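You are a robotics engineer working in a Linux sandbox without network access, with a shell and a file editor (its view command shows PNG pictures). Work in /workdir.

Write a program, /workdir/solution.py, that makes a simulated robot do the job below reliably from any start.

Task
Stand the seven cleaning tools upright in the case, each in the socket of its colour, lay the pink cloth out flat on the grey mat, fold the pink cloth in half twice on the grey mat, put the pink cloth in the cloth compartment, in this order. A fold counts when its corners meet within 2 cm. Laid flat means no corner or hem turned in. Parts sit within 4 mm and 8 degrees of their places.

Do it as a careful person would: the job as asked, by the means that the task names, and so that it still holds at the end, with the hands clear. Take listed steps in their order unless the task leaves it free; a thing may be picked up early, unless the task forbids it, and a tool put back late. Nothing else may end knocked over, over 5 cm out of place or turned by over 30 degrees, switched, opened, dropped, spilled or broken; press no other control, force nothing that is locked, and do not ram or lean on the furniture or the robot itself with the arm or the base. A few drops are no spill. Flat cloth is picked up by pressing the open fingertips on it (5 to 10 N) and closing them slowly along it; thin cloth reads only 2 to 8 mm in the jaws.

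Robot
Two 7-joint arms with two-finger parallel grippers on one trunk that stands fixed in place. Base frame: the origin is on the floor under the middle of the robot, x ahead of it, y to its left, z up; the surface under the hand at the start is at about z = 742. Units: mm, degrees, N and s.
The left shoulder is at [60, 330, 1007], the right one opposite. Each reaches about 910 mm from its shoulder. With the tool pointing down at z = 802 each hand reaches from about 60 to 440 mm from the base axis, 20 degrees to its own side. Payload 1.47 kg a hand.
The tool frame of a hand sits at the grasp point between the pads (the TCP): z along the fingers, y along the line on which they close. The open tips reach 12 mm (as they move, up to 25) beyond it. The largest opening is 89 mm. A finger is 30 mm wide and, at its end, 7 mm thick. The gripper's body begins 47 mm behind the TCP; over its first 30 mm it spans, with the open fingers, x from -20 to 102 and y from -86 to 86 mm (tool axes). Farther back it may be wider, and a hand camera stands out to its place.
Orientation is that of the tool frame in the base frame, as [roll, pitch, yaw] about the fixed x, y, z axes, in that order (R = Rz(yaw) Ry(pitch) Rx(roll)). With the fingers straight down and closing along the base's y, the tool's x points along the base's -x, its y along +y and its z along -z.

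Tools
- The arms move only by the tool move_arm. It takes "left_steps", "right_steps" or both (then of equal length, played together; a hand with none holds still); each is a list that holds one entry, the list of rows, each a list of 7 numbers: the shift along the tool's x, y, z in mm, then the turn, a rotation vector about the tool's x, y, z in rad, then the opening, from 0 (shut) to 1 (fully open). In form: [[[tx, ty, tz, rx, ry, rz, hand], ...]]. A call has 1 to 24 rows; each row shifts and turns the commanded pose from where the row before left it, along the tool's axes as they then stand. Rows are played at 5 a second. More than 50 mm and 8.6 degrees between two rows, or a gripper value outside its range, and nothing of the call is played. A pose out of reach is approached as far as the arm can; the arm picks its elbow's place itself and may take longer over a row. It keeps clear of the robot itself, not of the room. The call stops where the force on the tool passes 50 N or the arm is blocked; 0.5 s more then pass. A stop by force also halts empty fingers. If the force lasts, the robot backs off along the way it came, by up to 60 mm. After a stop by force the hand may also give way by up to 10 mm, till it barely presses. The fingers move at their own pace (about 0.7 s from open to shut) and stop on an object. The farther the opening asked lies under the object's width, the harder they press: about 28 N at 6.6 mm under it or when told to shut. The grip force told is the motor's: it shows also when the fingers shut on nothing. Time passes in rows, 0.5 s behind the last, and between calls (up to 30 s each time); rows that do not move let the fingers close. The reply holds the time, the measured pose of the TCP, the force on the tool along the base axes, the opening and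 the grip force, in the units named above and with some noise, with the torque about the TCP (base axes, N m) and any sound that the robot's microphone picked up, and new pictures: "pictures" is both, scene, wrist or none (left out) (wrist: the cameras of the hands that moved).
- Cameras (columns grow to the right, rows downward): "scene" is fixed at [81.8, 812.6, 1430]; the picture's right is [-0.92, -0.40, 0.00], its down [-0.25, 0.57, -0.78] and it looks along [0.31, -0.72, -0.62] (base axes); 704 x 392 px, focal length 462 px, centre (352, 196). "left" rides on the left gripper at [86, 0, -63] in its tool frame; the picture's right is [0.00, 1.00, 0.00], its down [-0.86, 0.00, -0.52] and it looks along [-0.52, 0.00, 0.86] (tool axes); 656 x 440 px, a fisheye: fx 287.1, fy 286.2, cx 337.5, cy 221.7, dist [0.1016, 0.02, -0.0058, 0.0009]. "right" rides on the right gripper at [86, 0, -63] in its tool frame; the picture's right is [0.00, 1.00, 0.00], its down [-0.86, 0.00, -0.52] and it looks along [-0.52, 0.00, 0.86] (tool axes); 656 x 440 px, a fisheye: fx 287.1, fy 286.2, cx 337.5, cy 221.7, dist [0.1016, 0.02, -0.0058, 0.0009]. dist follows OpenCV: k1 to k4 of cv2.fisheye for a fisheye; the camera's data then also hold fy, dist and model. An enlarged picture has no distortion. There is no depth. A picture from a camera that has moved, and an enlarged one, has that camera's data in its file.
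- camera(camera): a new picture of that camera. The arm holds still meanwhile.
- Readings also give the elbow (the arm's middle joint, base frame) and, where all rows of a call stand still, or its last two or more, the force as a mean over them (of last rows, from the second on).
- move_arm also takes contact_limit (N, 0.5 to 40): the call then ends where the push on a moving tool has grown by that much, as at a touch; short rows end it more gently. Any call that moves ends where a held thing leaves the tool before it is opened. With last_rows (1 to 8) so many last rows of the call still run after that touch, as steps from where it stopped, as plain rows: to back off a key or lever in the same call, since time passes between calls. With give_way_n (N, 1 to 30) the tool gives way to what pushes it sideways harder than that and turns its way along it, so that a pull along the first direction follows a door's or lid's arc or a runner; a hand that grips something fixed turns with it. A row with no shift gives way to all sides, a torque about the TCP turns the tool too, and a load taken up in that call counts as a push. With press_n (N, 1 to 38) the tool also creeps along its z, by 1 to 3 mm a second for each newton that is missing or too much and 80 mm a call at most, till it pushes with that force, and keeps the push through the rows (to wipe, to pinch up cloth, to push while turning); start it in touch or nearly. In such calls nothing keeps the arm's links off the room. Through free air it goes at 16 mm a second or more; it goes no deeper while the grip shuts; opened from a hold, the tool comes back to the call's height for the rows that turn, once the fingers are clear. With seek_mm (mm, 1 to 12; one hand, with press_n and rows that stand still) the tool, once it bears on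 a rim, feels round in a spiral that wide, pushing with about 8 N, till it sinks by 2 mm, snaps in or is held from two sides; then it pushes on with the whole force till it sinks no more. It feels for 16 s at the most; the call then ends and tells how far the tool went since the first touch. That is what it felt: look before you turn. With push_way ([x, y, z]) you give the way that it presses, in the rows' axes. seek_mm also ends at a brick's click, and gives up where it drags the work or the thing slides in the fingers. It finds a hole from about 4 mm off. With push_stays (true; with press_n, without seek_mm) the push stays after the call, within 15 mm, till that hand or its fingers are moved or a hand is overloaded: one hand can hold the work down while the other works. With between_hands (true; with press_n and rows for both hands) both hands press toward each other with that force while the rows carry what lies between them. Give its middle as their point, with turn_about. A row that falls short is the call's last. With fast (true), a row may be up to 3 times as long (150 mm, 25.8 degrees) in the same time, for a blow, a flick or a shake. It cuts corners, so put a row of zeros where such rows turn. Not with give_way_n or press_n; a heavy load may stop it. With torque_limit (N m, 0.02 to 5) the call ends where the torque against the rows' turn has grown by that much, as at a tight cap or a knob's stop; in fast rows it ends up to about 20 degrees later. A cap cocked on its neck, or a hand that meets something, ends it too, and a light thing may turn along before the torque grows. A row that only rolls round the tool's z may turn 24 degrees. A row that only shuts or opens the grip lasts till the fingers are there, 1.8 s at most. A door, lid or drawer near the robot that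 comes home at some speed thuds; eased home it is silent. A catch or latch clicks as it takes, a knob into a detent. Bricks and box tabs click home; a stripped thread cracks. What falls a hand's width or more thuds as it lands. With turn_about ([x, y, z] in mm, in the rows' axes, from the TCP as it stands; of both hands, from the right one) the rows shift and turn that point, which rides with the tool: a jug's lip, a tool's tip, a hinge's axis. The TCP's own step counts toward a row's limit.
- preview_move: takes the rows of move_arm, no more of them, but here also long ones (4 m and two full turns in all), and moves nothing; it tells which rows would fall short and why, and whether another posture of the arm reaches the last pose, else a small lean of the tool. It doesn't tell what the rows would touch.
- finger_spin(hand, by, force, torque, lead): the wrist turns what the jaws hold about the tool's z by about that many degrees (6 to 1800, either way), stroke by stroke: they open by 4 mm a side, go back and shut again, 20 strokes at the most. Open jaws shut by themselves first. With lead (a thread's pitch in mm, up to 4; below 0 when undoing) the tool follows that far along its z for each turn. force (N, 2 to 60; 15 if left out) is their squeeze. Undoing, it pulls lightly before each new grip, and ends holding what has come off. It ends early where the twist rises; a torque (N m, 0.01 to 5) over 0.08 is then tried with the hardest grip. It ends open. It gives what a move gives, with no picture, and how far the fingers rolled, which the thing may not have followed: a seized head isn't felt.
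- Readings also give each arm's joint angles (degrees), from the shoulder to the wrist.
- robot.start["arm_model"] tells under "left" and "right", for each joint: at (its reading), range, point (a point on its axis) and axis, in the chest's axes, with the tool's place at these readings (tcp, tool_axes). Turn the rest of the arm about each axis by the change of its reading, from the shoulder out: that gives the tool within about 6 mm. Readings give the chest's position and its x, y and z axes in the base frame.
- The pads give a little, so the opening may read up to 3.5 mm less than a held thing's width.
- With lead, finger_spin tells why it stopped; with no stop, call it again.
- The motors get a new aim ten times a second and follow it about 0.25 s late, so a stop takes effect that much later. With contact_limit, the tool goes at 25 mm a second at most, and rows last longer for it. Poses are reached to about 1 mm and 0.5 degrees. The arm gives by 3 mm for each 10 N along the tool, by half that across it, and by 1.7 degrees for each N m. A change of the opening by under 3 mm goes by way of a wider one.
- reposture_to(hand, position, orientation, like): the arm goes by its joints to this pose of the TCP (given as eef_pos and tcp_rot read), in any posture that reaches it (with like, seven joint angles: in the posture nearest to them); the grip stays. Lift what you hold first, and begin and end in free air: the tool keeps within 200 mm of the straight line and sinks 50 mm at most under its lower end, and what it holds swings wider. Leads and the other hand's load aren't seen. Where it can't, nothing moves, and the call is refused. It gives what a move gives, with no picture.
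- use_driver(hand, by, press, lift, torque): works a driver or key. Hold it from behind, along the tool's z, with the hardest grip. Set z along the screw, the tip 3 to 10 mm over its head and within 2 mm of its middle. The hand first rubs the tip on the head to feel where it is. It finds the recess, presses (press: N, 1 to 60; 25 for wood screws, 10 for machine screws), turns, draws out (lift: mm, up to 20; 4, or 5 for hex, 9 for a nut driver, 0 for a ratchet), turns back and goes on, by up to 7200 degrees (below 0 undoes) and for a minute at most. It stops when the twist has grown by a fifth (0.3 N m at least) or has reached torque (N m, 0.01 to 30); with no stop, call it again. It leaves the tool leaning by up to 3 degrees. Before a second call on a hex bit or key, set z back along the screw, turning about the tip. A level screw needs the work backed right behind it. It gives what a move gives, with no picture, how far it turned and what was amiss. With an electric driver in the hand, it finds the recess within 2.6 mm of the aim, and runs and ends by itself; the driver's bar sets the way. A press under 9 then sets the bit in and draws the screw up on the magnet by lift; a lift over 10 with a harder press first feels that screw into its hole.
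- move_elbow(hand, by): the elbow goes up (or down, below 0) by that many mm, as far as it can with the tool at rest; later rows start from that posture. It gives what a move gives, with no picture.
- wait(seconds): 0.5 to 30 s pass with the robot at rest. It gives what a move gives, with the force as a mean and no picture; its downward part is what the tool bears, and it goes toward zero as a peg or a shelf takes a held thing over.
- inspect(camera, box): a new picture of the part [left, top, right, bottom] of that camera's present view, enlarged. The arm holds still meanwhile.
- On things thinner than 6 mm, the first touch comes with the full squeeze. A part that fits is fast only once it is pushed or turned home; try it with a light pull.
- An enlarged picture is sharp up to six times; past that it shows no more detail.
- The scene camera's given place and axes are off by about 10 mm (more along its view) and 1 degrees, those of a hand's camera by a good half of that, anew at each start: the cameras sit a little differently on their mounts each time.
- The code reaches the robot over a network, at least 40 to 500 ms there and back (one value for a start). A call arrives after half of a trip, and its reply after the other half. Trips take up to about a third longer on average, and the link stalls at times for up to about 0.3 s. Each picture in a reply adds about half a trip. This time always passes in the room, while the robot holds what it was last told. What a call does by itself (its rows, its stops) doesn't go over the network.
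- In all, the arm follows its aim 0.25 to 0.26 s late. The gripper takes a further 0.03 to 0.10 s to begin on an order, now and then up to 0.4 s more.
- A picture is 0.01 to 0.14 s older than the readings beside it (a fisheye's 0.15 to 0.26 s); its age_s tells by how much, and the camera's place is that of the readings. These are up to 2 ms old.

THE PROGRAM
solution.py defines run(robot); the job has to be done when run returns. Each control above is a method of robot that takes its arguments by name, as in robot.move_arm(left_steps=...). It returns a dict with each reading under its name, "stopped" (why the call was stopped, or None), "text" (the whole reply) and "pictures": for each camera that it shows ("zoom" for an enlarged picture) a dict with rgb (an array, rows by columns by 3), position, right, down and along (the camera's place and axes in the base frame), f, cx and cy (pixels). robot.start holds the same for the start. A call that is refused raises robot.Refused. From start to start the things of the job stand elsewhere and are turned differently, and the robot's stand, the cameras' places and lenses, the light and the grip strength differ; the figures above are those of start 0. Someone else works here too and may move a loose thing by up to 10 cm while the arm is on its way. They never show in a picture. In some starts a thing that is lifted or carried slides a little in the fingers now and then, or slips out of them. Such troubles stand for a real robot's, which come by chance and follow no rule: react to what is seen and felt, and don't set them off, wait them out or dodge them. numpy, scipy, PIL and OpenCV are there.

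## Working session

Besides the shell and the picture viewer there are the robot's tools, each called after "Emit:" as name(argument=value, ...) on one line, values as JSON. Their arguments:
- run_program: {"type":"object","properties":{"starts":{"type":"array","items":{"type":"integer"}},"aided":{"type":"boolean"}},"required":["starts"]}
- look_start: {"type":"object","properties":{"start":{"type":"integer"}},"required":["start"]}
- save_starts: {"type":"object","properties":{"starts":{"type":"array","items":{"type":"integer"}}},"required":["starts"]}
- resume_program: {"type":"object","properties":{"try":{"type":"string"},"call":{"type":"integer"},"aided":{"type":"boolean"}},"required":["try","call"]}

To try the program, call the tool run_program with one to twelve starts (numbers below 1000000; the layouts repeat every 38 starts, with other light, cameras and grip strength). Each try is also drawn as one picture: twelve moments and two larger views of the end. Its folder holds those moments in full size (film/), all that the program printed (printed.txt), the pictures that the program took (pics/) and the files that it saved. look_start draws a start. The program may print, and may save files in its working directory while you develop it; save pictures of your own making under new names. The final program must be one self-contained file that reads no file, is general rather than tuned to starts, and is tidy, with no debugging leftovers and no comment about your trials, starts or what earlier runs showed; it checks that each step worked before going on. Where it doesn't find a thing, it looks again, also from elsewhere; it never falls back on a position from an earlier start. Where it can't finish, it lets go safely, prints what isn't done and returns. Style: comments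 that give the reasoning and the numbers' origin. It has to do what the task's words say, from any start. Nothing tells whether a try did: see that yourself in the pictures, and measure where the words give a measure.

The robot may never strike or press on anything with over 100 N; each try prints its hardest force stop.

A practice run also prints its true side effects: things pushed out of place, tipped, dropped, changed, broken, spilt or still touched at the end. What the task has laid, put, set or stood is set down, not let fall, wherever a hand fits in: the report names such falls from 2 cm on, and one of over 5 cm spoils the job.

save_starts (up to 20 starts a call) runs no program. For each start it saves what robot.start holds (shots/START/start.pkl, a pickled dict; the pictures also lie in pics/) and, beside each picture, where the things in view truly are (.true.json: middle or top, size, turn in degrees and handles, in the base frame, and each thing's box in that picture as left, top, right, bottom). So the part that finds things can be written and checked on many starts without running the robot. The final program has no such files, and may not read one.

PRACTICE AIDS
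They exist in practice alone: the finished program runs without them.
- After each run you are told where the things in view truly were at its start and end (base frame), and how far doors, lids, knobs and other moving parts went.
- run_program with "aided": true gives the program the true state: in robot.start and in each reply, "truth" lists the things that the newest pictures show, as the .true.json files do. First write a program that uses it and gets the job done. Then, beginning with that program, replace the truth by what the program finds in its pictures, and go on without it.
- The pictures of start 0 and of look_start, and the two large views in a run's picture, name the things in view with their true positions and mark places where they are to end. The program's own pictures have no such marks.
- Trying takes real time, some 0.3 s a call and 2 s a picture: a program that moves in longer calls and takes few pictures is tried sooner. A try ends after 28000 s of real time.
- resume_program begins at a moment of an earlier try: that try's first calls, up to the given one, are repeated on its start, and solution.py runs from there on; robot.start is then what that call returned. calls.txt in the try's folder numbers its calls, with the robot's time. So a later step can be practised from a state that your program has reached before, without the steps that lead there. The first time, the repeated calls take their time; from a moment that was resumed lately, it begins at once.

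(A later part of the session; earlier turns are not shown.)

```bash
cd /workdir; cat src/65_fold.py; cat src/70_run.py
```

```text
# ------------------------------------------------------------------------------------------
# Folding the cloth and putting it away
# ------------------------------------------------------------------------------------------
FOLD_PATH = ((205, 140, 0), (185, 112, 0), (130, 72, 0), (65, 30, 20), (0, 10, 35))
PACKET_PATH = ((175, 160, 0), (165, 135, 0), (130, 105, 0), (80, 65, 0), (25, 25, 0), (0, 10, 0))
PLEAT = 15.0        # how far the fold lies behind the fingertips that lay it down
OBLONG = rectangle(-PLEAT, HALF - PLEAT, HALF)
PACKET = rectangle(-PLEAT, HALF - PLEAT, HALF / 2)
PACKET_GAP, PACKET_BITE = 62.0, 48.0


class Folder(Spreader):
    """Each fold is made by lifting the cloth at the middles of two opposite sides, so that its
    halves hang side by side, and drawing it down again. That creases it along the fold only."""

    def __init__(self, site):
        super().__init__(site)
        self.trails = []        # for each fold made so far, the bearing from it to the free edges

    def is_folded(self, outline, times):
        """Corners that are 20 mm apart would make a side 10 mm longer or leave as much missing."""
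        nominal = np.array([HALF, HALF, CLOTH_SIZE / times, CLOTH_SIZE / times])
        if len(self.trails) == times: log('folded?', times, outline.sides, outline.missing)
        return (len(self.trails) >= times and np.all(np.abs(np.sort(outline.sides) - nominal) < 20)
                and outline.missing.max() < 14)

    def drape(self, hold, goal):
        hold = hold.widened(-2)
        log('fold', hold.frame.turn, goal.turn, [length(p.lean) for p in hold.poses.values()])
        self.hoist(hold, goal, *FOLD_PATH[0][:2], over=0)
        self.lay(hold, goal, FOLD_PATH)
        self.release(hold.poses)

    def fold_once(self, outline):
        """The folded cloth is laid down turned, such that the arms can get at its long sides."""
        def next_cost(goal):
            edges = Frame(goal.to_base((-PLEAT, 0)), goal.turn), Frame(goal.to_base((HALF - PLEAT, 0)), goal.turn + 180)
            return 2 * min((cost for cost, _ in self.pair_holds(edges, INWARD_TILT)), default=np.inf)

        holds = [(cost + np.cos(np.radians(hold.frame.turn)), hold) for k in (0, 1)
                 for cost, hold in self.pair_holds((outline.mid_side(k), outline.mid_side(k + 2)), ANY_TILT)]
        turns = [turn + quarter for turn in range(20, 71, 10) for quarter in range(0, 360, 90)]
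        hold, goal = self.choose(self.plans(holds, turns, OBLONG, FOLD_PATH, next_cost), FOLD_PATH, "fold the cloth")
        self.pinch(self.hover(hold, outline, FOLD_GAP))
        self.drape(hold, goal)
        self.trails, self.known_corners = [goal.turn], goal.to_base(OBLONG[1:3])

    def outer_hem(self, hand, hems):
        """How far inward of that side the cloth begins under each of the hand's fingers. The
        shadow beside it has a pink cast too, but is much darker."""
        inward, along = np.arange(-15, 55, 0.25), FOLD_GAP / 2 + np.arange(8)
        grid = at_height(hems.to_base(np.stack(np.meshgrid(inward, np.r_[-along, along]), axis=-1)), MAT_Z + 1)
        self.rig.settle()
        view = hand.look_closely(grid)
        light = view.resample(view.rgb.sum(axis=2), grid) * (view.resample(pinkness(view), grid) > 0)
        lit = light > np.maximum(0.75 * maximum_filter1d(light, 24), 0.6 * np.median(light[:, -80:], axis=1)[:, None])
        return np.median(inward[np.argmax(lit, axis=1)].reshape(2, -1), axis=1)

    def bare_lower_hem(self, hand, pose, hems):
        """Fingers take along only the layer that they touch, so they have to stand on the lower
        one. Draws the upper one back, which bares the lower by as much as the cloth's edge
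        stays behind, and returns the pose on that edge."""
        rig, inward = self.rig, at_height(toward(hems.turn), 0)
        edge, bare = self.outer_hem(hand, hems), np.zeros(2)
        for _ in range(3):
            way = 11 - 1.2 * bare.min()
            self.press({hand: pose + (edge.max() + 24) * inward}, DRAW)
            rig.move(hand.to(hand.pose + (way + 1) * inward, stride=3), press_n=DRAW)
            rig.move(hand.to(hand.pose + 20 * UP, stride=10), hand.to(pose + HOVER * UP))
            before, edge = edge, self.outer_hem(hand, hems)
            bare += np.maximum(way - (edge - before), 0)
            log('bare', before, edge, bare)
            if bare.min() >= 5:
                break
        return pose + edge.max() * inward

    def fold_again(self, outline):
        def next_cost(goal):
            return min((cost for cost, _ in self.packet_holds(Frame(goal.to_base((-PLEAT, 0)), goal.turn))), default=np.inf)

        spine, hems = (outline.mid_side(outline.side_before(self.trails[0]) + k) for k in (0, 2))
        # At the hems the fingers stand only 2.5 mm within the edge.
        holds = self.pair_holds((spine, Frame(hems.to_base((-3.5, 0)), hems.turn)), INWARD_TILT)
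        hold, goal = self.choose(self.plans(holds, range(0, 360, 15), PACKET, FOLD_PATH, next_cost), FOLD_PATH, "fold the cloth")
        poses = self.hover(hold, outline, FOLD_GAP)
        hand = min(poses, key=lambda hand: length(poses[hand].tcp[:2] - hems.middle))
        poses[hand] = self.bare_lower_hem(hand, poses[hand], hems)
        self.pinch(poses)
        self.drape(replace(hold, poses=poses), goal)
        self.trails[1:] = [goal.turn]
        self.known_corners = [goal.to_base((HALF - PLEAT, hold.frame.to_local(hems.middle)[1]))]

    def packet_holds(self, spine):
        """(cost, hold) for the left hand across the last fold, one finger beside the cloth: that
        is the one edge by which all four layers come along."""
        place = at_height(spine.to_base((PACKET_BITE - PACKET_GAP / 2, 0)), MAT_Z)
        options = [(abs(tilt) / 5, Pose.putting(finger_reach(PACKET_GAP) * UP, place + corner_drop(tilt) * UP,
                                                spine.turn + 90 * side, tilt * toward(spine.turn + 90)))
                   for tilt in (0, 10, -10, 20, -20) for side in (1, -1)]
        frame = Frame(place[:2], spine.turn)
        return [(cost, Hold(frame, poses)) for cost, poses in self.pinches({self.rig.left: options}, PACKET_GAP)]

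    def stow(self, outline):
        """Draws the packet into the compartment over a wall that has no tools behind it."""
        site, hand = self.site, self.rig.left
        spine = outline.mid_side(outline.side_before(self.trails[1]))
        middle = site.case.to_base(COMPARTMENT_AT)
        goals = [Frame(middle - 50 * toward(turn), turn) for turn in site.case.turn + np.array([-90, 0, 90])]
        plans = [(cost + length(goal.middle - hand.shoulder[:2]) / 200 + length(goal.to_base((120, 0)) - hand.shoulder[:2]) / 200, hold, goal)
                 for cost, hold in self.packet_holds(spine) for goal in goals]
        hold, goal = self.choose(plans, PACKET_PATH, "put the cloth away")
        log('stow', hold.frame.turn, goal.turn, [length(p.lean) for p in hold.poses.values()])
        self.press(self.hover(hold, outline, PACKET_GAP), 10)
        # The finger on the cloth stays where it is, so that it doesn't shift the top layer.
        self.gather([hand], 10, at_height((PACKET_GAP / 2 - 4) * toward(spine.turn), 0))
        hold = hold.moved(hold.present)
        self.rig.move(together(hold.at(hold.frame, 25, 80), stride=20), together(hold.at(hold.frame, 60, 150), stride=20))
        load = level_grid(hand.tip, 80, hand.tip[2] - 125, 20)
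        site.travel(hand, hold.at(goal, *PACKET_PATH[0])[hand], load=load)
        self.check_hold([hand])
        self.lay(hold, goal, PACKET_PATH)
        self.release([hand])

    def is_stowed(self):
        site, hand = self.site, self.rig.left
        middle = at_height(site.case.to_base(COMPARTMENT_AT), CASE_FLOOR)
        self.rig.move(hand.to(hand.view_pose(middle, 330, above=18), OPEN))
        self.rig.settle()
        outline = Outline.seen(hand.look_closely(level_grid(middle, 130, CASE_FLOOR, 130)), middle, 160, CASE_FLOOR + 5)
        log('stowed?', outline.sides, outline.missing, np.abs(site.case.to_local(outline.points) - COMPARTMENT_AT).max(axis=0))
        return outline is not None and np.abs(site.case.to_local(outline.points) - COMPARTMENT_AT).max() < COMPARTMENT_SIZE / 2 + 5

    def step(self):
        """Looks at the cloth and does what comes next. Tells whether that has finished the job.
        A fold that has come out badly is spread out again."""
        try:
            outline = self.look()
            if self.is_folded(outline, 2):
                self.stow(outline)
                return self.is_stowed()
            if self.is_folded(outline, 1):
                self.fold_again(outline)
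            elif self.is_flat(outline):
                self.fold_once(outline)
            else:
                self.trails = []
                self.spread(outline)
        except Astray:
            self.trails = []
            self.fetch()
        return False


# ------------------------------------------------------------------------------------------
# The job
# ------------------------------------------------------------------------------------------
def run(robot):
    troubles = Setback, robot.Refused

    def make_safe(let_go):
        for _ in range(3):
            try:
                return let_go()
            except troubles as trouble:
                print(f"While letting go: {trouble}")

    def persist(step, let_go, tries):
        """Repeats a step, each time from a new look, till it tells that its work is done."""
        for _ in range(tries):
            try:
                if step():
                    return True
            except troubles as trouble:
                print(f"Setback: {trouble}")
                make_safe(let_go)
        return False

    site = Site(Rig(robot))
    packer, folder = Packer(site), Folder(site)
    packed = persist(site.survey, packer.let_go, 3) and persist(packer.step, packer.let_go, 14)
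    stowed = packed and persist(folder.step, folder.let_go, 24)
    # The cloth has been carried past the tools, so they get a last look.
    packed = persist(packer.step, packer.let_go, 4) if stowed else packed
    make_safe(packer.let_go)

    undone = [f"stand the {kind.name} in its socket" for kind in KINDS if not (packed or site.packed(kind))]
    if not stowed:
        undone += ["lay the cloth out flat and fold it", "fold it a second time", "put it in its compartment"][len(folder.trails):]
    print("Not done: " + "; ".join(undone) if undone else "The kit is packed.")
```

```bash
cd /workdir; cat src/10_base.py src/20_rig.py
```

```text
"""Packs the cleaning kit: seven tools into their sockets, then the cloth, spread and folded.

Everything is found with the two hand cameras, which are first calibrated on the case's
coloured rings. Every step is a loop of look, act, look again, so a thing that was moved or
that slipped is simply found anew. Lengths are in mm and angles in degrees, in the base frame.
"""
import itertools
from contextlib import suppress
from dataclasses import dataclass, replace
from functools import cached_property, lru_cache

import cv2
import numpy as np
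from scipy.ndimage import gaussian_filter1d, map_coordinates, maximum_filter1d
from scipy.optimize import least_squares
from scipy.spatial import cKDTree
from scipy.spatial.transform import Rotation

# ------------------------------------------------------------------------------------------
# The workplace and the things (sizes as measured; their places are always looked for)
# ------------------------------------------------------------------------------------------
TABLE_Z = 740.0
MAT_Z = 742.0
MAT_SIZE = np.array([380.0, 360.0])
TABLE_FROM_MAT = np.array([[-210.0, -192.0], [320.0, 650.0]])     # its corners; a wall is behind
CASE_SIZE = np.array([298.0, 188.0])
CASE_TOP = 770.0
CASE_FLOOR = 746.0
COMPARTMENT_AT = np.array([55.0, 0.0])     # in the case's axes, x along its length
COMPARTMENT_SIZE = 180.0
RING_WIDTH = 4.0
SOCKET_PLAY = 1.0                   # a socket's radius exceeds its tool's by this much
CLOTH_SIZE = 275.0                  # as it lies; it stretches to 280
HALF = CLOTH_SIZE / 2
CLOTH_HUE = 335.0
UP = np.array([0.0, 0.0, 1.0])


@dataclass(frozen=True)
class Kind:
    """A cleaning tool: a coloured cylinder with a neutral top, and the socket it belongs in."""
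    name: str
    hue: float          # of body and ring, in white light
    socket: tuple       # in the case's axes
    radius: float
    rims: tuple         # (radius, height) of each edge round it, from the top of the body up

    @property
    def body(self):
        return self.rims[0][1]

    @property
    def height(self):
        return self.rims[-1][1]

    @property
    def shoulder(self):
        """The height up to which it has its full width."""
        return max(height for radius, height in self.rims if radius >= self.radius)


KINDS = (       # in packing order: those held lowest go first, while there is most room
    Kind("green gel pot", 129, (-69, 23), 18, ((18.3, 44), (18.3, 54.5), (16.8, 56))),
    Kind("purple dropper bottle", 268, (-122, -62), 13, ((13, 52), (7, 58.5), (7, 68), (2.5, 79))),
    Kind("yellow keyboard brush", 42, (-69, 69), 10, ((10, 58), (8.2, 66), (8, 86))),
    Kind("blue screen spray", 222, (-122, 62), 16, ((16, 74), (8, 82), (6, 86), (6, 96), (5, 97))),
    Kind("teal lens pen", 181, (-69, -69), 9.5, ((9.8, 64), (9.8, 74.5), (8.3, 76))),
    Kind("orange swab tube", 19, (-69, -26), 12, ((12.3, 72), (12.3, 82.5), (10.8, 84))),
    Kind("red air duster", 2, (-122, 0), 17, ((17, 82), (8, 90), (6, 94), (6, 104), (5, 105))),
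)


class Setback(Exception):
    """A step did not go as planned; its caller makes things safe, looks and tries again."""


class FellShort(Setback):
    """An arm could not get to its pose, or was held off by the other one."""


class NoRoom(Setback):
    """No way to do a step has both room and reach; nothing has moved yet."""


class Astray(Setback):
    """The cloth has to be brought back to the middle of the mat."""


class Slipped(Setback):
    """What a hand held has left it."""


# ------------------------------------------------------------------------------------------
# Geometry
# ------------------------------------------------------------------------------------------
def toward(angle):
    """The level unit vector (or vectors) with that bearing."""
    angle = np.radians(angle)
    return np.stack([np.cos(angle), np.sin(angle)], axis=-1)


def bearing(vector):
    return float(np.degrees(np.arctan2(vector[1], vector[0])))


def wrap(angle, middle=0.0, period=360.0):
    """The equivalent angle nearest to middle."""
    return (angle - middle + period / 2) % period - period / 2 + middle


def length(vectors):
    return np.linalg.norm(vectors, axis=-1)


def unit(vectors):
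    return vectors / np.maximum(np.linalg.norm(vectors, axis=-1, keepdims=True), 1e-9)


def at_height(points, z):
    points = np.asarray(points, float)[..., :2]
    return np.concatenate([points, np.full(points.shape[:-1] + (1,), float(z))], axis=-1)


def outside(*excess):
    """The distance from a box or cylinder, given by how much a point exceeds each extent."""
    excess = np.array(excess)
    return np.linalg.norm(np.maximum(excess, 0), axis=0) + np.minimum(excess.max(axis=0), 0)


@dataclass(frozen=True)
class Frame:
    """Where something lies on the table and how it is turned."""
    middle: np.ndarray
    turn: float

    def to_base(self, local):
        return self.middle + np.asarray(local) @ toward([self.turn, self.turn + 90])

    def to_local(self, points):
        return (np.asarray(points)[..., :2] - self.middle) @ toward([self.turn, self.turn + 90]).T

    def corners(self, size):
        return self.to_base(np.array([[-1, -1], [1, -1], [1, 1], [-1, 1]]) * size / 2)


@dataclass(frozen=True)
class Pose:
    """A hand's pose. From straight down, with its camera on the side that yaw points to, the
    fingers swing out along the level vector lean, by as many degrees as that is long. Unlike
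    roll, pitch and yaw these numbers blend smoothly, and yaw tells which way the wrist turns."""
    tcp: np.ndarray
    yaw: float
    lean: np.ndarray = (0.0, 0.0)

    @cached_property
    def axes(self):
        swing = Rotation.from_rotvec([self.lean[1], -self.lean[0], 0], degrees=True)
        return (swing * Rotation.from_euler("xz", [180, self.yaw], degrees=True)).as_matrix()

    @classmethod
    def putting(cls, local, point, yaw, lean=(0.0, 0.0)):
        """The pose that puts a point given in the tool's axes on a point in the room."""
        return cls(point - cls(point, yaw, lean).axes @ local, yaw, lean)

    def __add__(self, shift):
        return Pose(self.tcp + shift, self.yaw, self.lean)

    def moved_with(self, start, end):
        """The same pose on a thing that has moved from one frame on the table to another."""
        turn = Frame(np.zeros(2), end.turn - start.turn)
        return Pose(at_height(end.to_base(start.to_local(self.tcp)), self.tcp[2]),
                    self.yaw + turn.turn, turn.to_base(self.lean))

    def to_base(self, local):
        return self.tcp + np.asarray(local) @ self.axes.T

    def to_local(self, points):
        return (points - self.tcp) @ self.axes


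# ------------------------------------------------------------------------------------------
# Pictures
# ------------------------------------------------------------------------------------------
class View:
    """A picture with its camera, corrected by mount (a shift and a turn in the camera's axes)
    and by white (the colour in which it shows a neutral surface)."""

    def __init__(self, picture, mount, white=1.0):
        self.picture, self.white = picture, white
        given = np.array([picture["right"], picture["down"], picture["along"]])
        self.position = picture["position"] + mount[:3] @ given
        self.axes = Rotation.from_rotvec(mount[3:] @ given, degrees=True).apply(given)
        self.focal = np.array([picture["f"], picture.get("fy", picture["f"])])
        self.centre = np.array([picture["cx"], picture["cy"]]) - 0.75       # as array indices
        self.size = np.array(picture["rgb"].shape[1::-1])

    @cached_property
    def rgb(self):
        return (np.asarray(self.picture["rgb"]) / self.white).astype(np.float32)

    def _image_radius(self, angle):
        if self.picture.get("model") != "fisheye":
            return np.tan(np.minimum(angle, 1.5))
        return angle * np.polyval([*self.picture["dist"][::-1], 1.0], angle ** 2)

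    def project(self, points):
        seen = (np.asarray(points) - self.position) @ self.axes.T
        angle = np.arctan2(length(seen[..., :2]), seen[..., 2])
        return self.centre + self.focal * unit(seen[..., :2]) * self._image_radius(angle)[..., None]

    def on_level(self, pixels, z):
        """Where the rays of these pixels meet the level z."""
        offset = (pixels - self.centre) / self.focal
        angles = np.linspace(0, 1.5, 1500)
        angle = np.interp(length(offset), self._image_radius(angles), angles)[..., None]
        rays = np.concatenate([unit(offset) * np.sin(angle), np.cos(angle)], axis=-1) @ self.axes
        return self.position + rays * (z - self.position[2]) / rays[..., 2:]

    def shows(self, points):
        pixels = self.project(points)
        return np.all((pixels >= 0) & (pixels <= self.size - 1), axis=-1)

    def sample(self, image, points):
        """A one-channel image's values where these points appear (0 outside the picture)."""
        pixels = self.project(points)
        return map_coordinates(image, [pixels[..., 1], pixels[..., 0]], order=1)

    def resample(self, image, grid):
        """The image as it falls on a grid of points, such as that of level_grid."""
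        pixels = self.project(grid).astype(np.float32)
        return cv2.remap(image, pixels[..., 0], pixels[..., 1], cv2.INTER_LINEAR)


def level_grid(middle, half, z, pitch):
    """A square of points round middle; x grows with the column and y with the row."""
    steps = np.arange(-half, half + pitch / 2, pitch)
    return at_height(np.stack(np.meshgrid(steps, steps), axis=-1) + middle[:2], z)


def peak(image):
    return np.unravel_index(np.argmax(image), image.shape)


# ------------------------------------------------------------------------------------------
# The robot
# ------------------------------------------------------------------------------------------
OPEN = 89.0
STRIDE = 48.0       # mm and degrees per row, just under the limits of move_arm
SWING = 8.3
ROWS_PER_CALL = 24
TIP = np.array([0.0, 0.0, 25.0])    # between the fingertips of a hand opened by up to 40 mm
# From the arm model: the last bend lies 247 mm behind the TCP and 76 mm off the tool's axis,
# and gets at most 649 mm from the shoulder. Near that end the arm is slow, so less is used.
WRIST_BACK, WRIST_ASIDE, ARM_LENGTH = 247.0, 76.0, 636.0
UPPER_ARM, FOREARM, ARM_FOLDED = 297.0, 352.0, 200.0
NEAREST = 250.0         # the hand meets its own arm when it comes much nearer to the shoulder
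WRIST_TURN = 160.0      # the last joint turns 175 degrees either way; the elbow's swing uses some
EASY_POSTURE = [-20, -27, 0, 130, 0, 75, 0]     # elbow up, wrist mid-range


class Hand:
    """One arm with its gripper and camera."""

    def __init__(self, rig, name, side):
        self.rig, self.name, self.side = rig, name, side
        self.shoulder = np.array([60.0, 330.0 * side, 1007.0])
        self.asked_gap = OPEN
        self.mount, self.white = np.zeros(6), np.ones(3)
        view = View(rig.robot.start["pictures"][name], self.mount)
        self.camera_at = self.pose.to_local(view.position)
        self.camera_axes = view.axes @ self.pose.axes

    def reading(self, name):
        return self.rig.reply[f"{self.name}_{name}"]

    @property
    def gap(self):
        return self.reading("finger_gap")

    @property
    def pose(self):
        tcp = np.array(self.reading("eef_pos"), float)
        axes = Rotation.from_euler("xyz", self.reading("tcp_rot"), degrees=True).as_matrix()
        lean = np.degrees(np.arccos(np.clip(-axes[2, 2], -1, 1))) * toward(bearing(axes[:, 2]))
        upright = Rotation.from_rotvec([-lean[1], lean[0], 0], degrees=True)
        # The last joint tells how far the wrist is wound up from the arm's own direction.
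        wound = self.heading(tcp) + self.side * self.reading("joint angles")[6]
        return Pose(tcp, wrap(bearing(upright.apply(axes[:, 0])), wound), lean)

    @property
    def tip(self):
        return self.pose.to_base(TIP)

    @property
    def rest_pose(self):
        """High, near and on its own side: out of the other hand's way and view."""
        return Pose(np.array([360.0, 500.0 * self.side, 1030.0]), 25.0 * self.side)

    def heading(self, point):
        return bearing(point[:2] - self.shoulder[:2])

    def reaches(self, pose, spare=0.0):
        back = pose.to_local(self.shoulder) + WRIST_BACK * UP
        span = np.hypot(back[2], length(back[:2]) - WRIST_ASIDE)
        wound = abs(wrap(pose.yaw - self.heading(pose.tcp)))
        # With the hand in line with the forearm the wrist would have to flip, so keep it bent.
        # The raised elbow makes the forearm up to 62 degrees steeper than the arm as a whole.
        bend = (np.degrees(np.arctan2(length(back[:2]) - WRIST_ASIDE, -back[2]))
                - np.interp(span, [200, 400, 600, 650], [62, 55, 28, 10]))
        clear = length((pose.to_base(-120 * UP) - self.shoulder)[:2]) >= NEAREST
        return ARM_FOLDED <= span <= ARM_LENGTH - spare and wound <= WRIST_TURN and bend >= 12 and clear

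    def to(self, pose=None, gap=None, stride=STRIDE, rows=1):
        """One leg of a move. Those of the two hands are played together when joined by |."""
        return {self: (pose, gap, stride, rows)}

    def tip_pose(self, point, yaw, lean=(0.0, 0.0)):
        """The fingertips at point, with a lean as near to this one as the arm allows."""
        for extra in sorted(range(-45, 91, 3), key=abs):
            pose = Pose.putting(TIP, point, yaw, lean + extra * toward(self.heading(point)))
            if self.reaches(pose):
                return pose
        raise Setback(f"the {self.name} hand can't reach {np.round(point)}")

    def raised(self, pose, by):
        """That pose higher up, leaning out further if the arm needs it."""
        return self.tip_pose(pose.to_base(TIP) + by * UP, pose.yaw, pose.lean)

    def view_pose(self, target, distance, slant=0.0, twist=0.0, above=14.0, aside=0.0):
        """A pose whose camera sees target from that distance, from slant degrees off the
        vertical on the shoulder's side (or as near to that as the arm gets) and aside to the right.
        The target shows above the picture's middle, since the fingers fill the lower part."""
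        heading = self.heading(target)
        sight = np.array([0, -np.sin(np.radians(above)), np.cos(np.radians(above))]) @ self.camera_axes
        upright = Pose(target, heading + twist).axes @ sight
        own_lean = np.degrees(np.arccos(-upright[2])) * unit(upright[:2])
        for further, angle in itertools.product((0, 50, 100, 150, 200),
                                                sorted(range(-36, 57, 4), key=lambda a: abs(a - slant))):
            pose = Pose.putting(self.camera_at + (distance + further) * sight, target, heading + twist,
                                angle * toward(heading) + aside * toward(heading + 90) - own_lean)
            if self.reaches(pose, spare=10):
                return pose
        raise Setback(f"the {self.name} hand can't get a view of {np.round(target)}")

    def look(self):
        return View(self.rig.robot.camera(camera=self.name)["pictures"][self.name], self.mount, self.white)

    def look_closely(self, points):
        """An enlarged picture that takes in these points, as far as they are in view."""
        pose = self.pose
        right, down, along = self.camera_axes @ pose.axes.T
        whole = View(dict(self.rig.robot.start["pictures"][self.name], right=right, down=down,
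                          along=along, position=pose.to_base(self.camera_at)), self.mount)
        pixels = whole.project(points).reshape(-1, 2)
        low = np.clip(pixels.min(axis=0) - 4, 0, whole.size - 40)
        high = np.clip(pixels.max(axis=0) + 4, low + 39, whole.size - 1)
        reply = self.rig.robot.inspect(camera=self.name, box=[int(v) for v in (*low, *high)])
        return View(reply["pictures"]["zoom"], self.mount, self.white)


class Rig:
    """Turns poses into the robot's rows and keeps its latest readings."""

    def __init__(self, robot):
        self.robot = robot
        self.reply = robot.start
        self.left, self.right = self.hands = Hand(self, "left", 1), Hand(self, "right", -1)

    def other(self, hand):
        return self.right if hand is self.left else self.left

    def _rows(self, legs):
        """Rows for each hand that takes part, and the pose that each row ends in."""
        hands = [hand for hand in self.hands if any(hand in leg for leg in legs)]
        states = {hand: [np.r_[hand.pose.tcp, hand.pose.yaw, hand.pose.lean, hand.asked_gap]]
                  for hand in hands}
        for leg in legs:
            ends = {hand: states[hand][-1].copy() for hand in hands}
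            count = 1
            for hand, (pose, gap, stride, rows) in leg.items():
                if pose is not None:
                    ends[hand][:6] = *pose.tcp, wrap(pose.yaw, hand.heading(pose.tcp)), *pose.lean
                if gap is not None:
                    ends[hand][6] = gap
                change = ends[hand] - states[hand][-1]
                count = max(count, rows, length(change[:3]) / stride,
                            (abs(change[3]) + length(change[4:6])) / SWING)
            for hand in hands:
                states[hand] += list(np.linspace(states[hand][-1], ends[hand], int(np.ceil(count)) + 1)[1:])
        rows, poses = {}, {}
        for hand in hands:
            path = [Pose(state[:3], state[3], state[4:6]) for state in states[hand]]
            rows[hand] = [np.r_[a.to_local(b.tcp), Rotation.from_matrix(a.axes.T @ b.axes).as_rotvec(),
                                np.clip(state[6] / OPEN, 0, 1)].round(6).tolist()
                          for a, b, state in zip(path, path[1:], states[hand][1:])]
            poses[hand] = path[1:]
        return rows, poses

    def _raise_elbows(self, legs):
        """Move by move an elbow sags outward. Reaching out from there would wind the shoulder
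        up to its stop, so the elbow is raised before a long move."""
        for hand in self.hands:
            goals = [leg[hand][0] for leg in legs if hand in leg and leg[hand][0]]
            lift, roll = np.radians(hand.reading("joint angles")[1:3])
            sag = np.degrees(np.arcsin(abs(np.sin(lift) * np.sin(roll))))
            wound_up = lift < 0 and np.cos(roll) < 0
            if sag > 20 and not wound_up and any(length(goal.tcp - hand.pose.tcp) > 100 for goal in goals):
                self.reply = self.robot.move_elbow(hand=hand.name, by=200)

    def move(self, *legs, **options):
        """Plays the legs. Returns whether a touch (contact_limit) ended them early; any other
        early end is a Setback."""
        if not options:
            self._raise_elbows(legs)
        rows, poses = self._rows(legs)
        count = len(next(iter(rows.values())))
        # Rows go on from the commanded pose, which a loaded arm misses by up to 1 mm per N.
        leeway = {hand: 15 + length(np.array(hand.reading("force"))) for hand in rows}
        for first in range(0, count, ROWS_PER_CALL):
            last = min(first + ROWS_PER_CALL, count)
            steps = {f"{hand.name}_steps": [rows[hand][first:last]] for hand in rows}
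            self.reply = self.robot.move_arm(**steps, **options)
            stopped = self.reply["stopped"]
            if stopped and ("as much as was asked" in stopped or "seek_mm" in options):
                return True
            if stopped:
                raise (Slipped if "left the tool" in stopped else Setback)(stopped)
            for hand in rows:
                # A row out of reach ends a call without a stop. Pressing moves the hand too.
                if "press_n" not in options and length(hand.pose.tcp - poses[hand][last - 1].tcp) > leeway[hand]:
                    raise FellShort(f"the {hand.name} arm fell short")
                hand.asked_gap = rows[hand][last - 1][6] * OPEN
        return False

    def settle(self):
        """The arm lags by 0.25 s and a picture is as old again, so wait before measuring."""
        self.reply = self.robot.wait(seconds=0.5)

    def rest(self, hand):
        """Takes an empty hand up and aside, and undoes any twist that its arm has gathered."""
        pose = hand.rest_pose
        if hand.pose.tcp[2] < 940:
            with suppress(FellShort):       # the other arm may be overhead
                self.move(hand.to(hand.raised(hand.pose, 950 - hand.pose.tcp[2])))
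        twist = np.abs(np.subtract(hand.reading("joint angles"), EASY_POSTURE))[[0, 2, 4, 6]]
        if np.any(twist > [120, 90, 70, 130]):
            angles = Rotation.from_matrix(pose.axes).as_euler("xyz", degrees=True)
            self.reply = self.robot.reposture_to(hand=hand.name, position=pose.tcp.tolist(),
                                                 orientation=angles.tolist(), like=EASY_POSTURE)
        if length(hand.pose.tcp - pose.tcp) > 20 or hand.asked_gap < OPEN - 1:
            self.move(hand.to(pose, OPEN))
```

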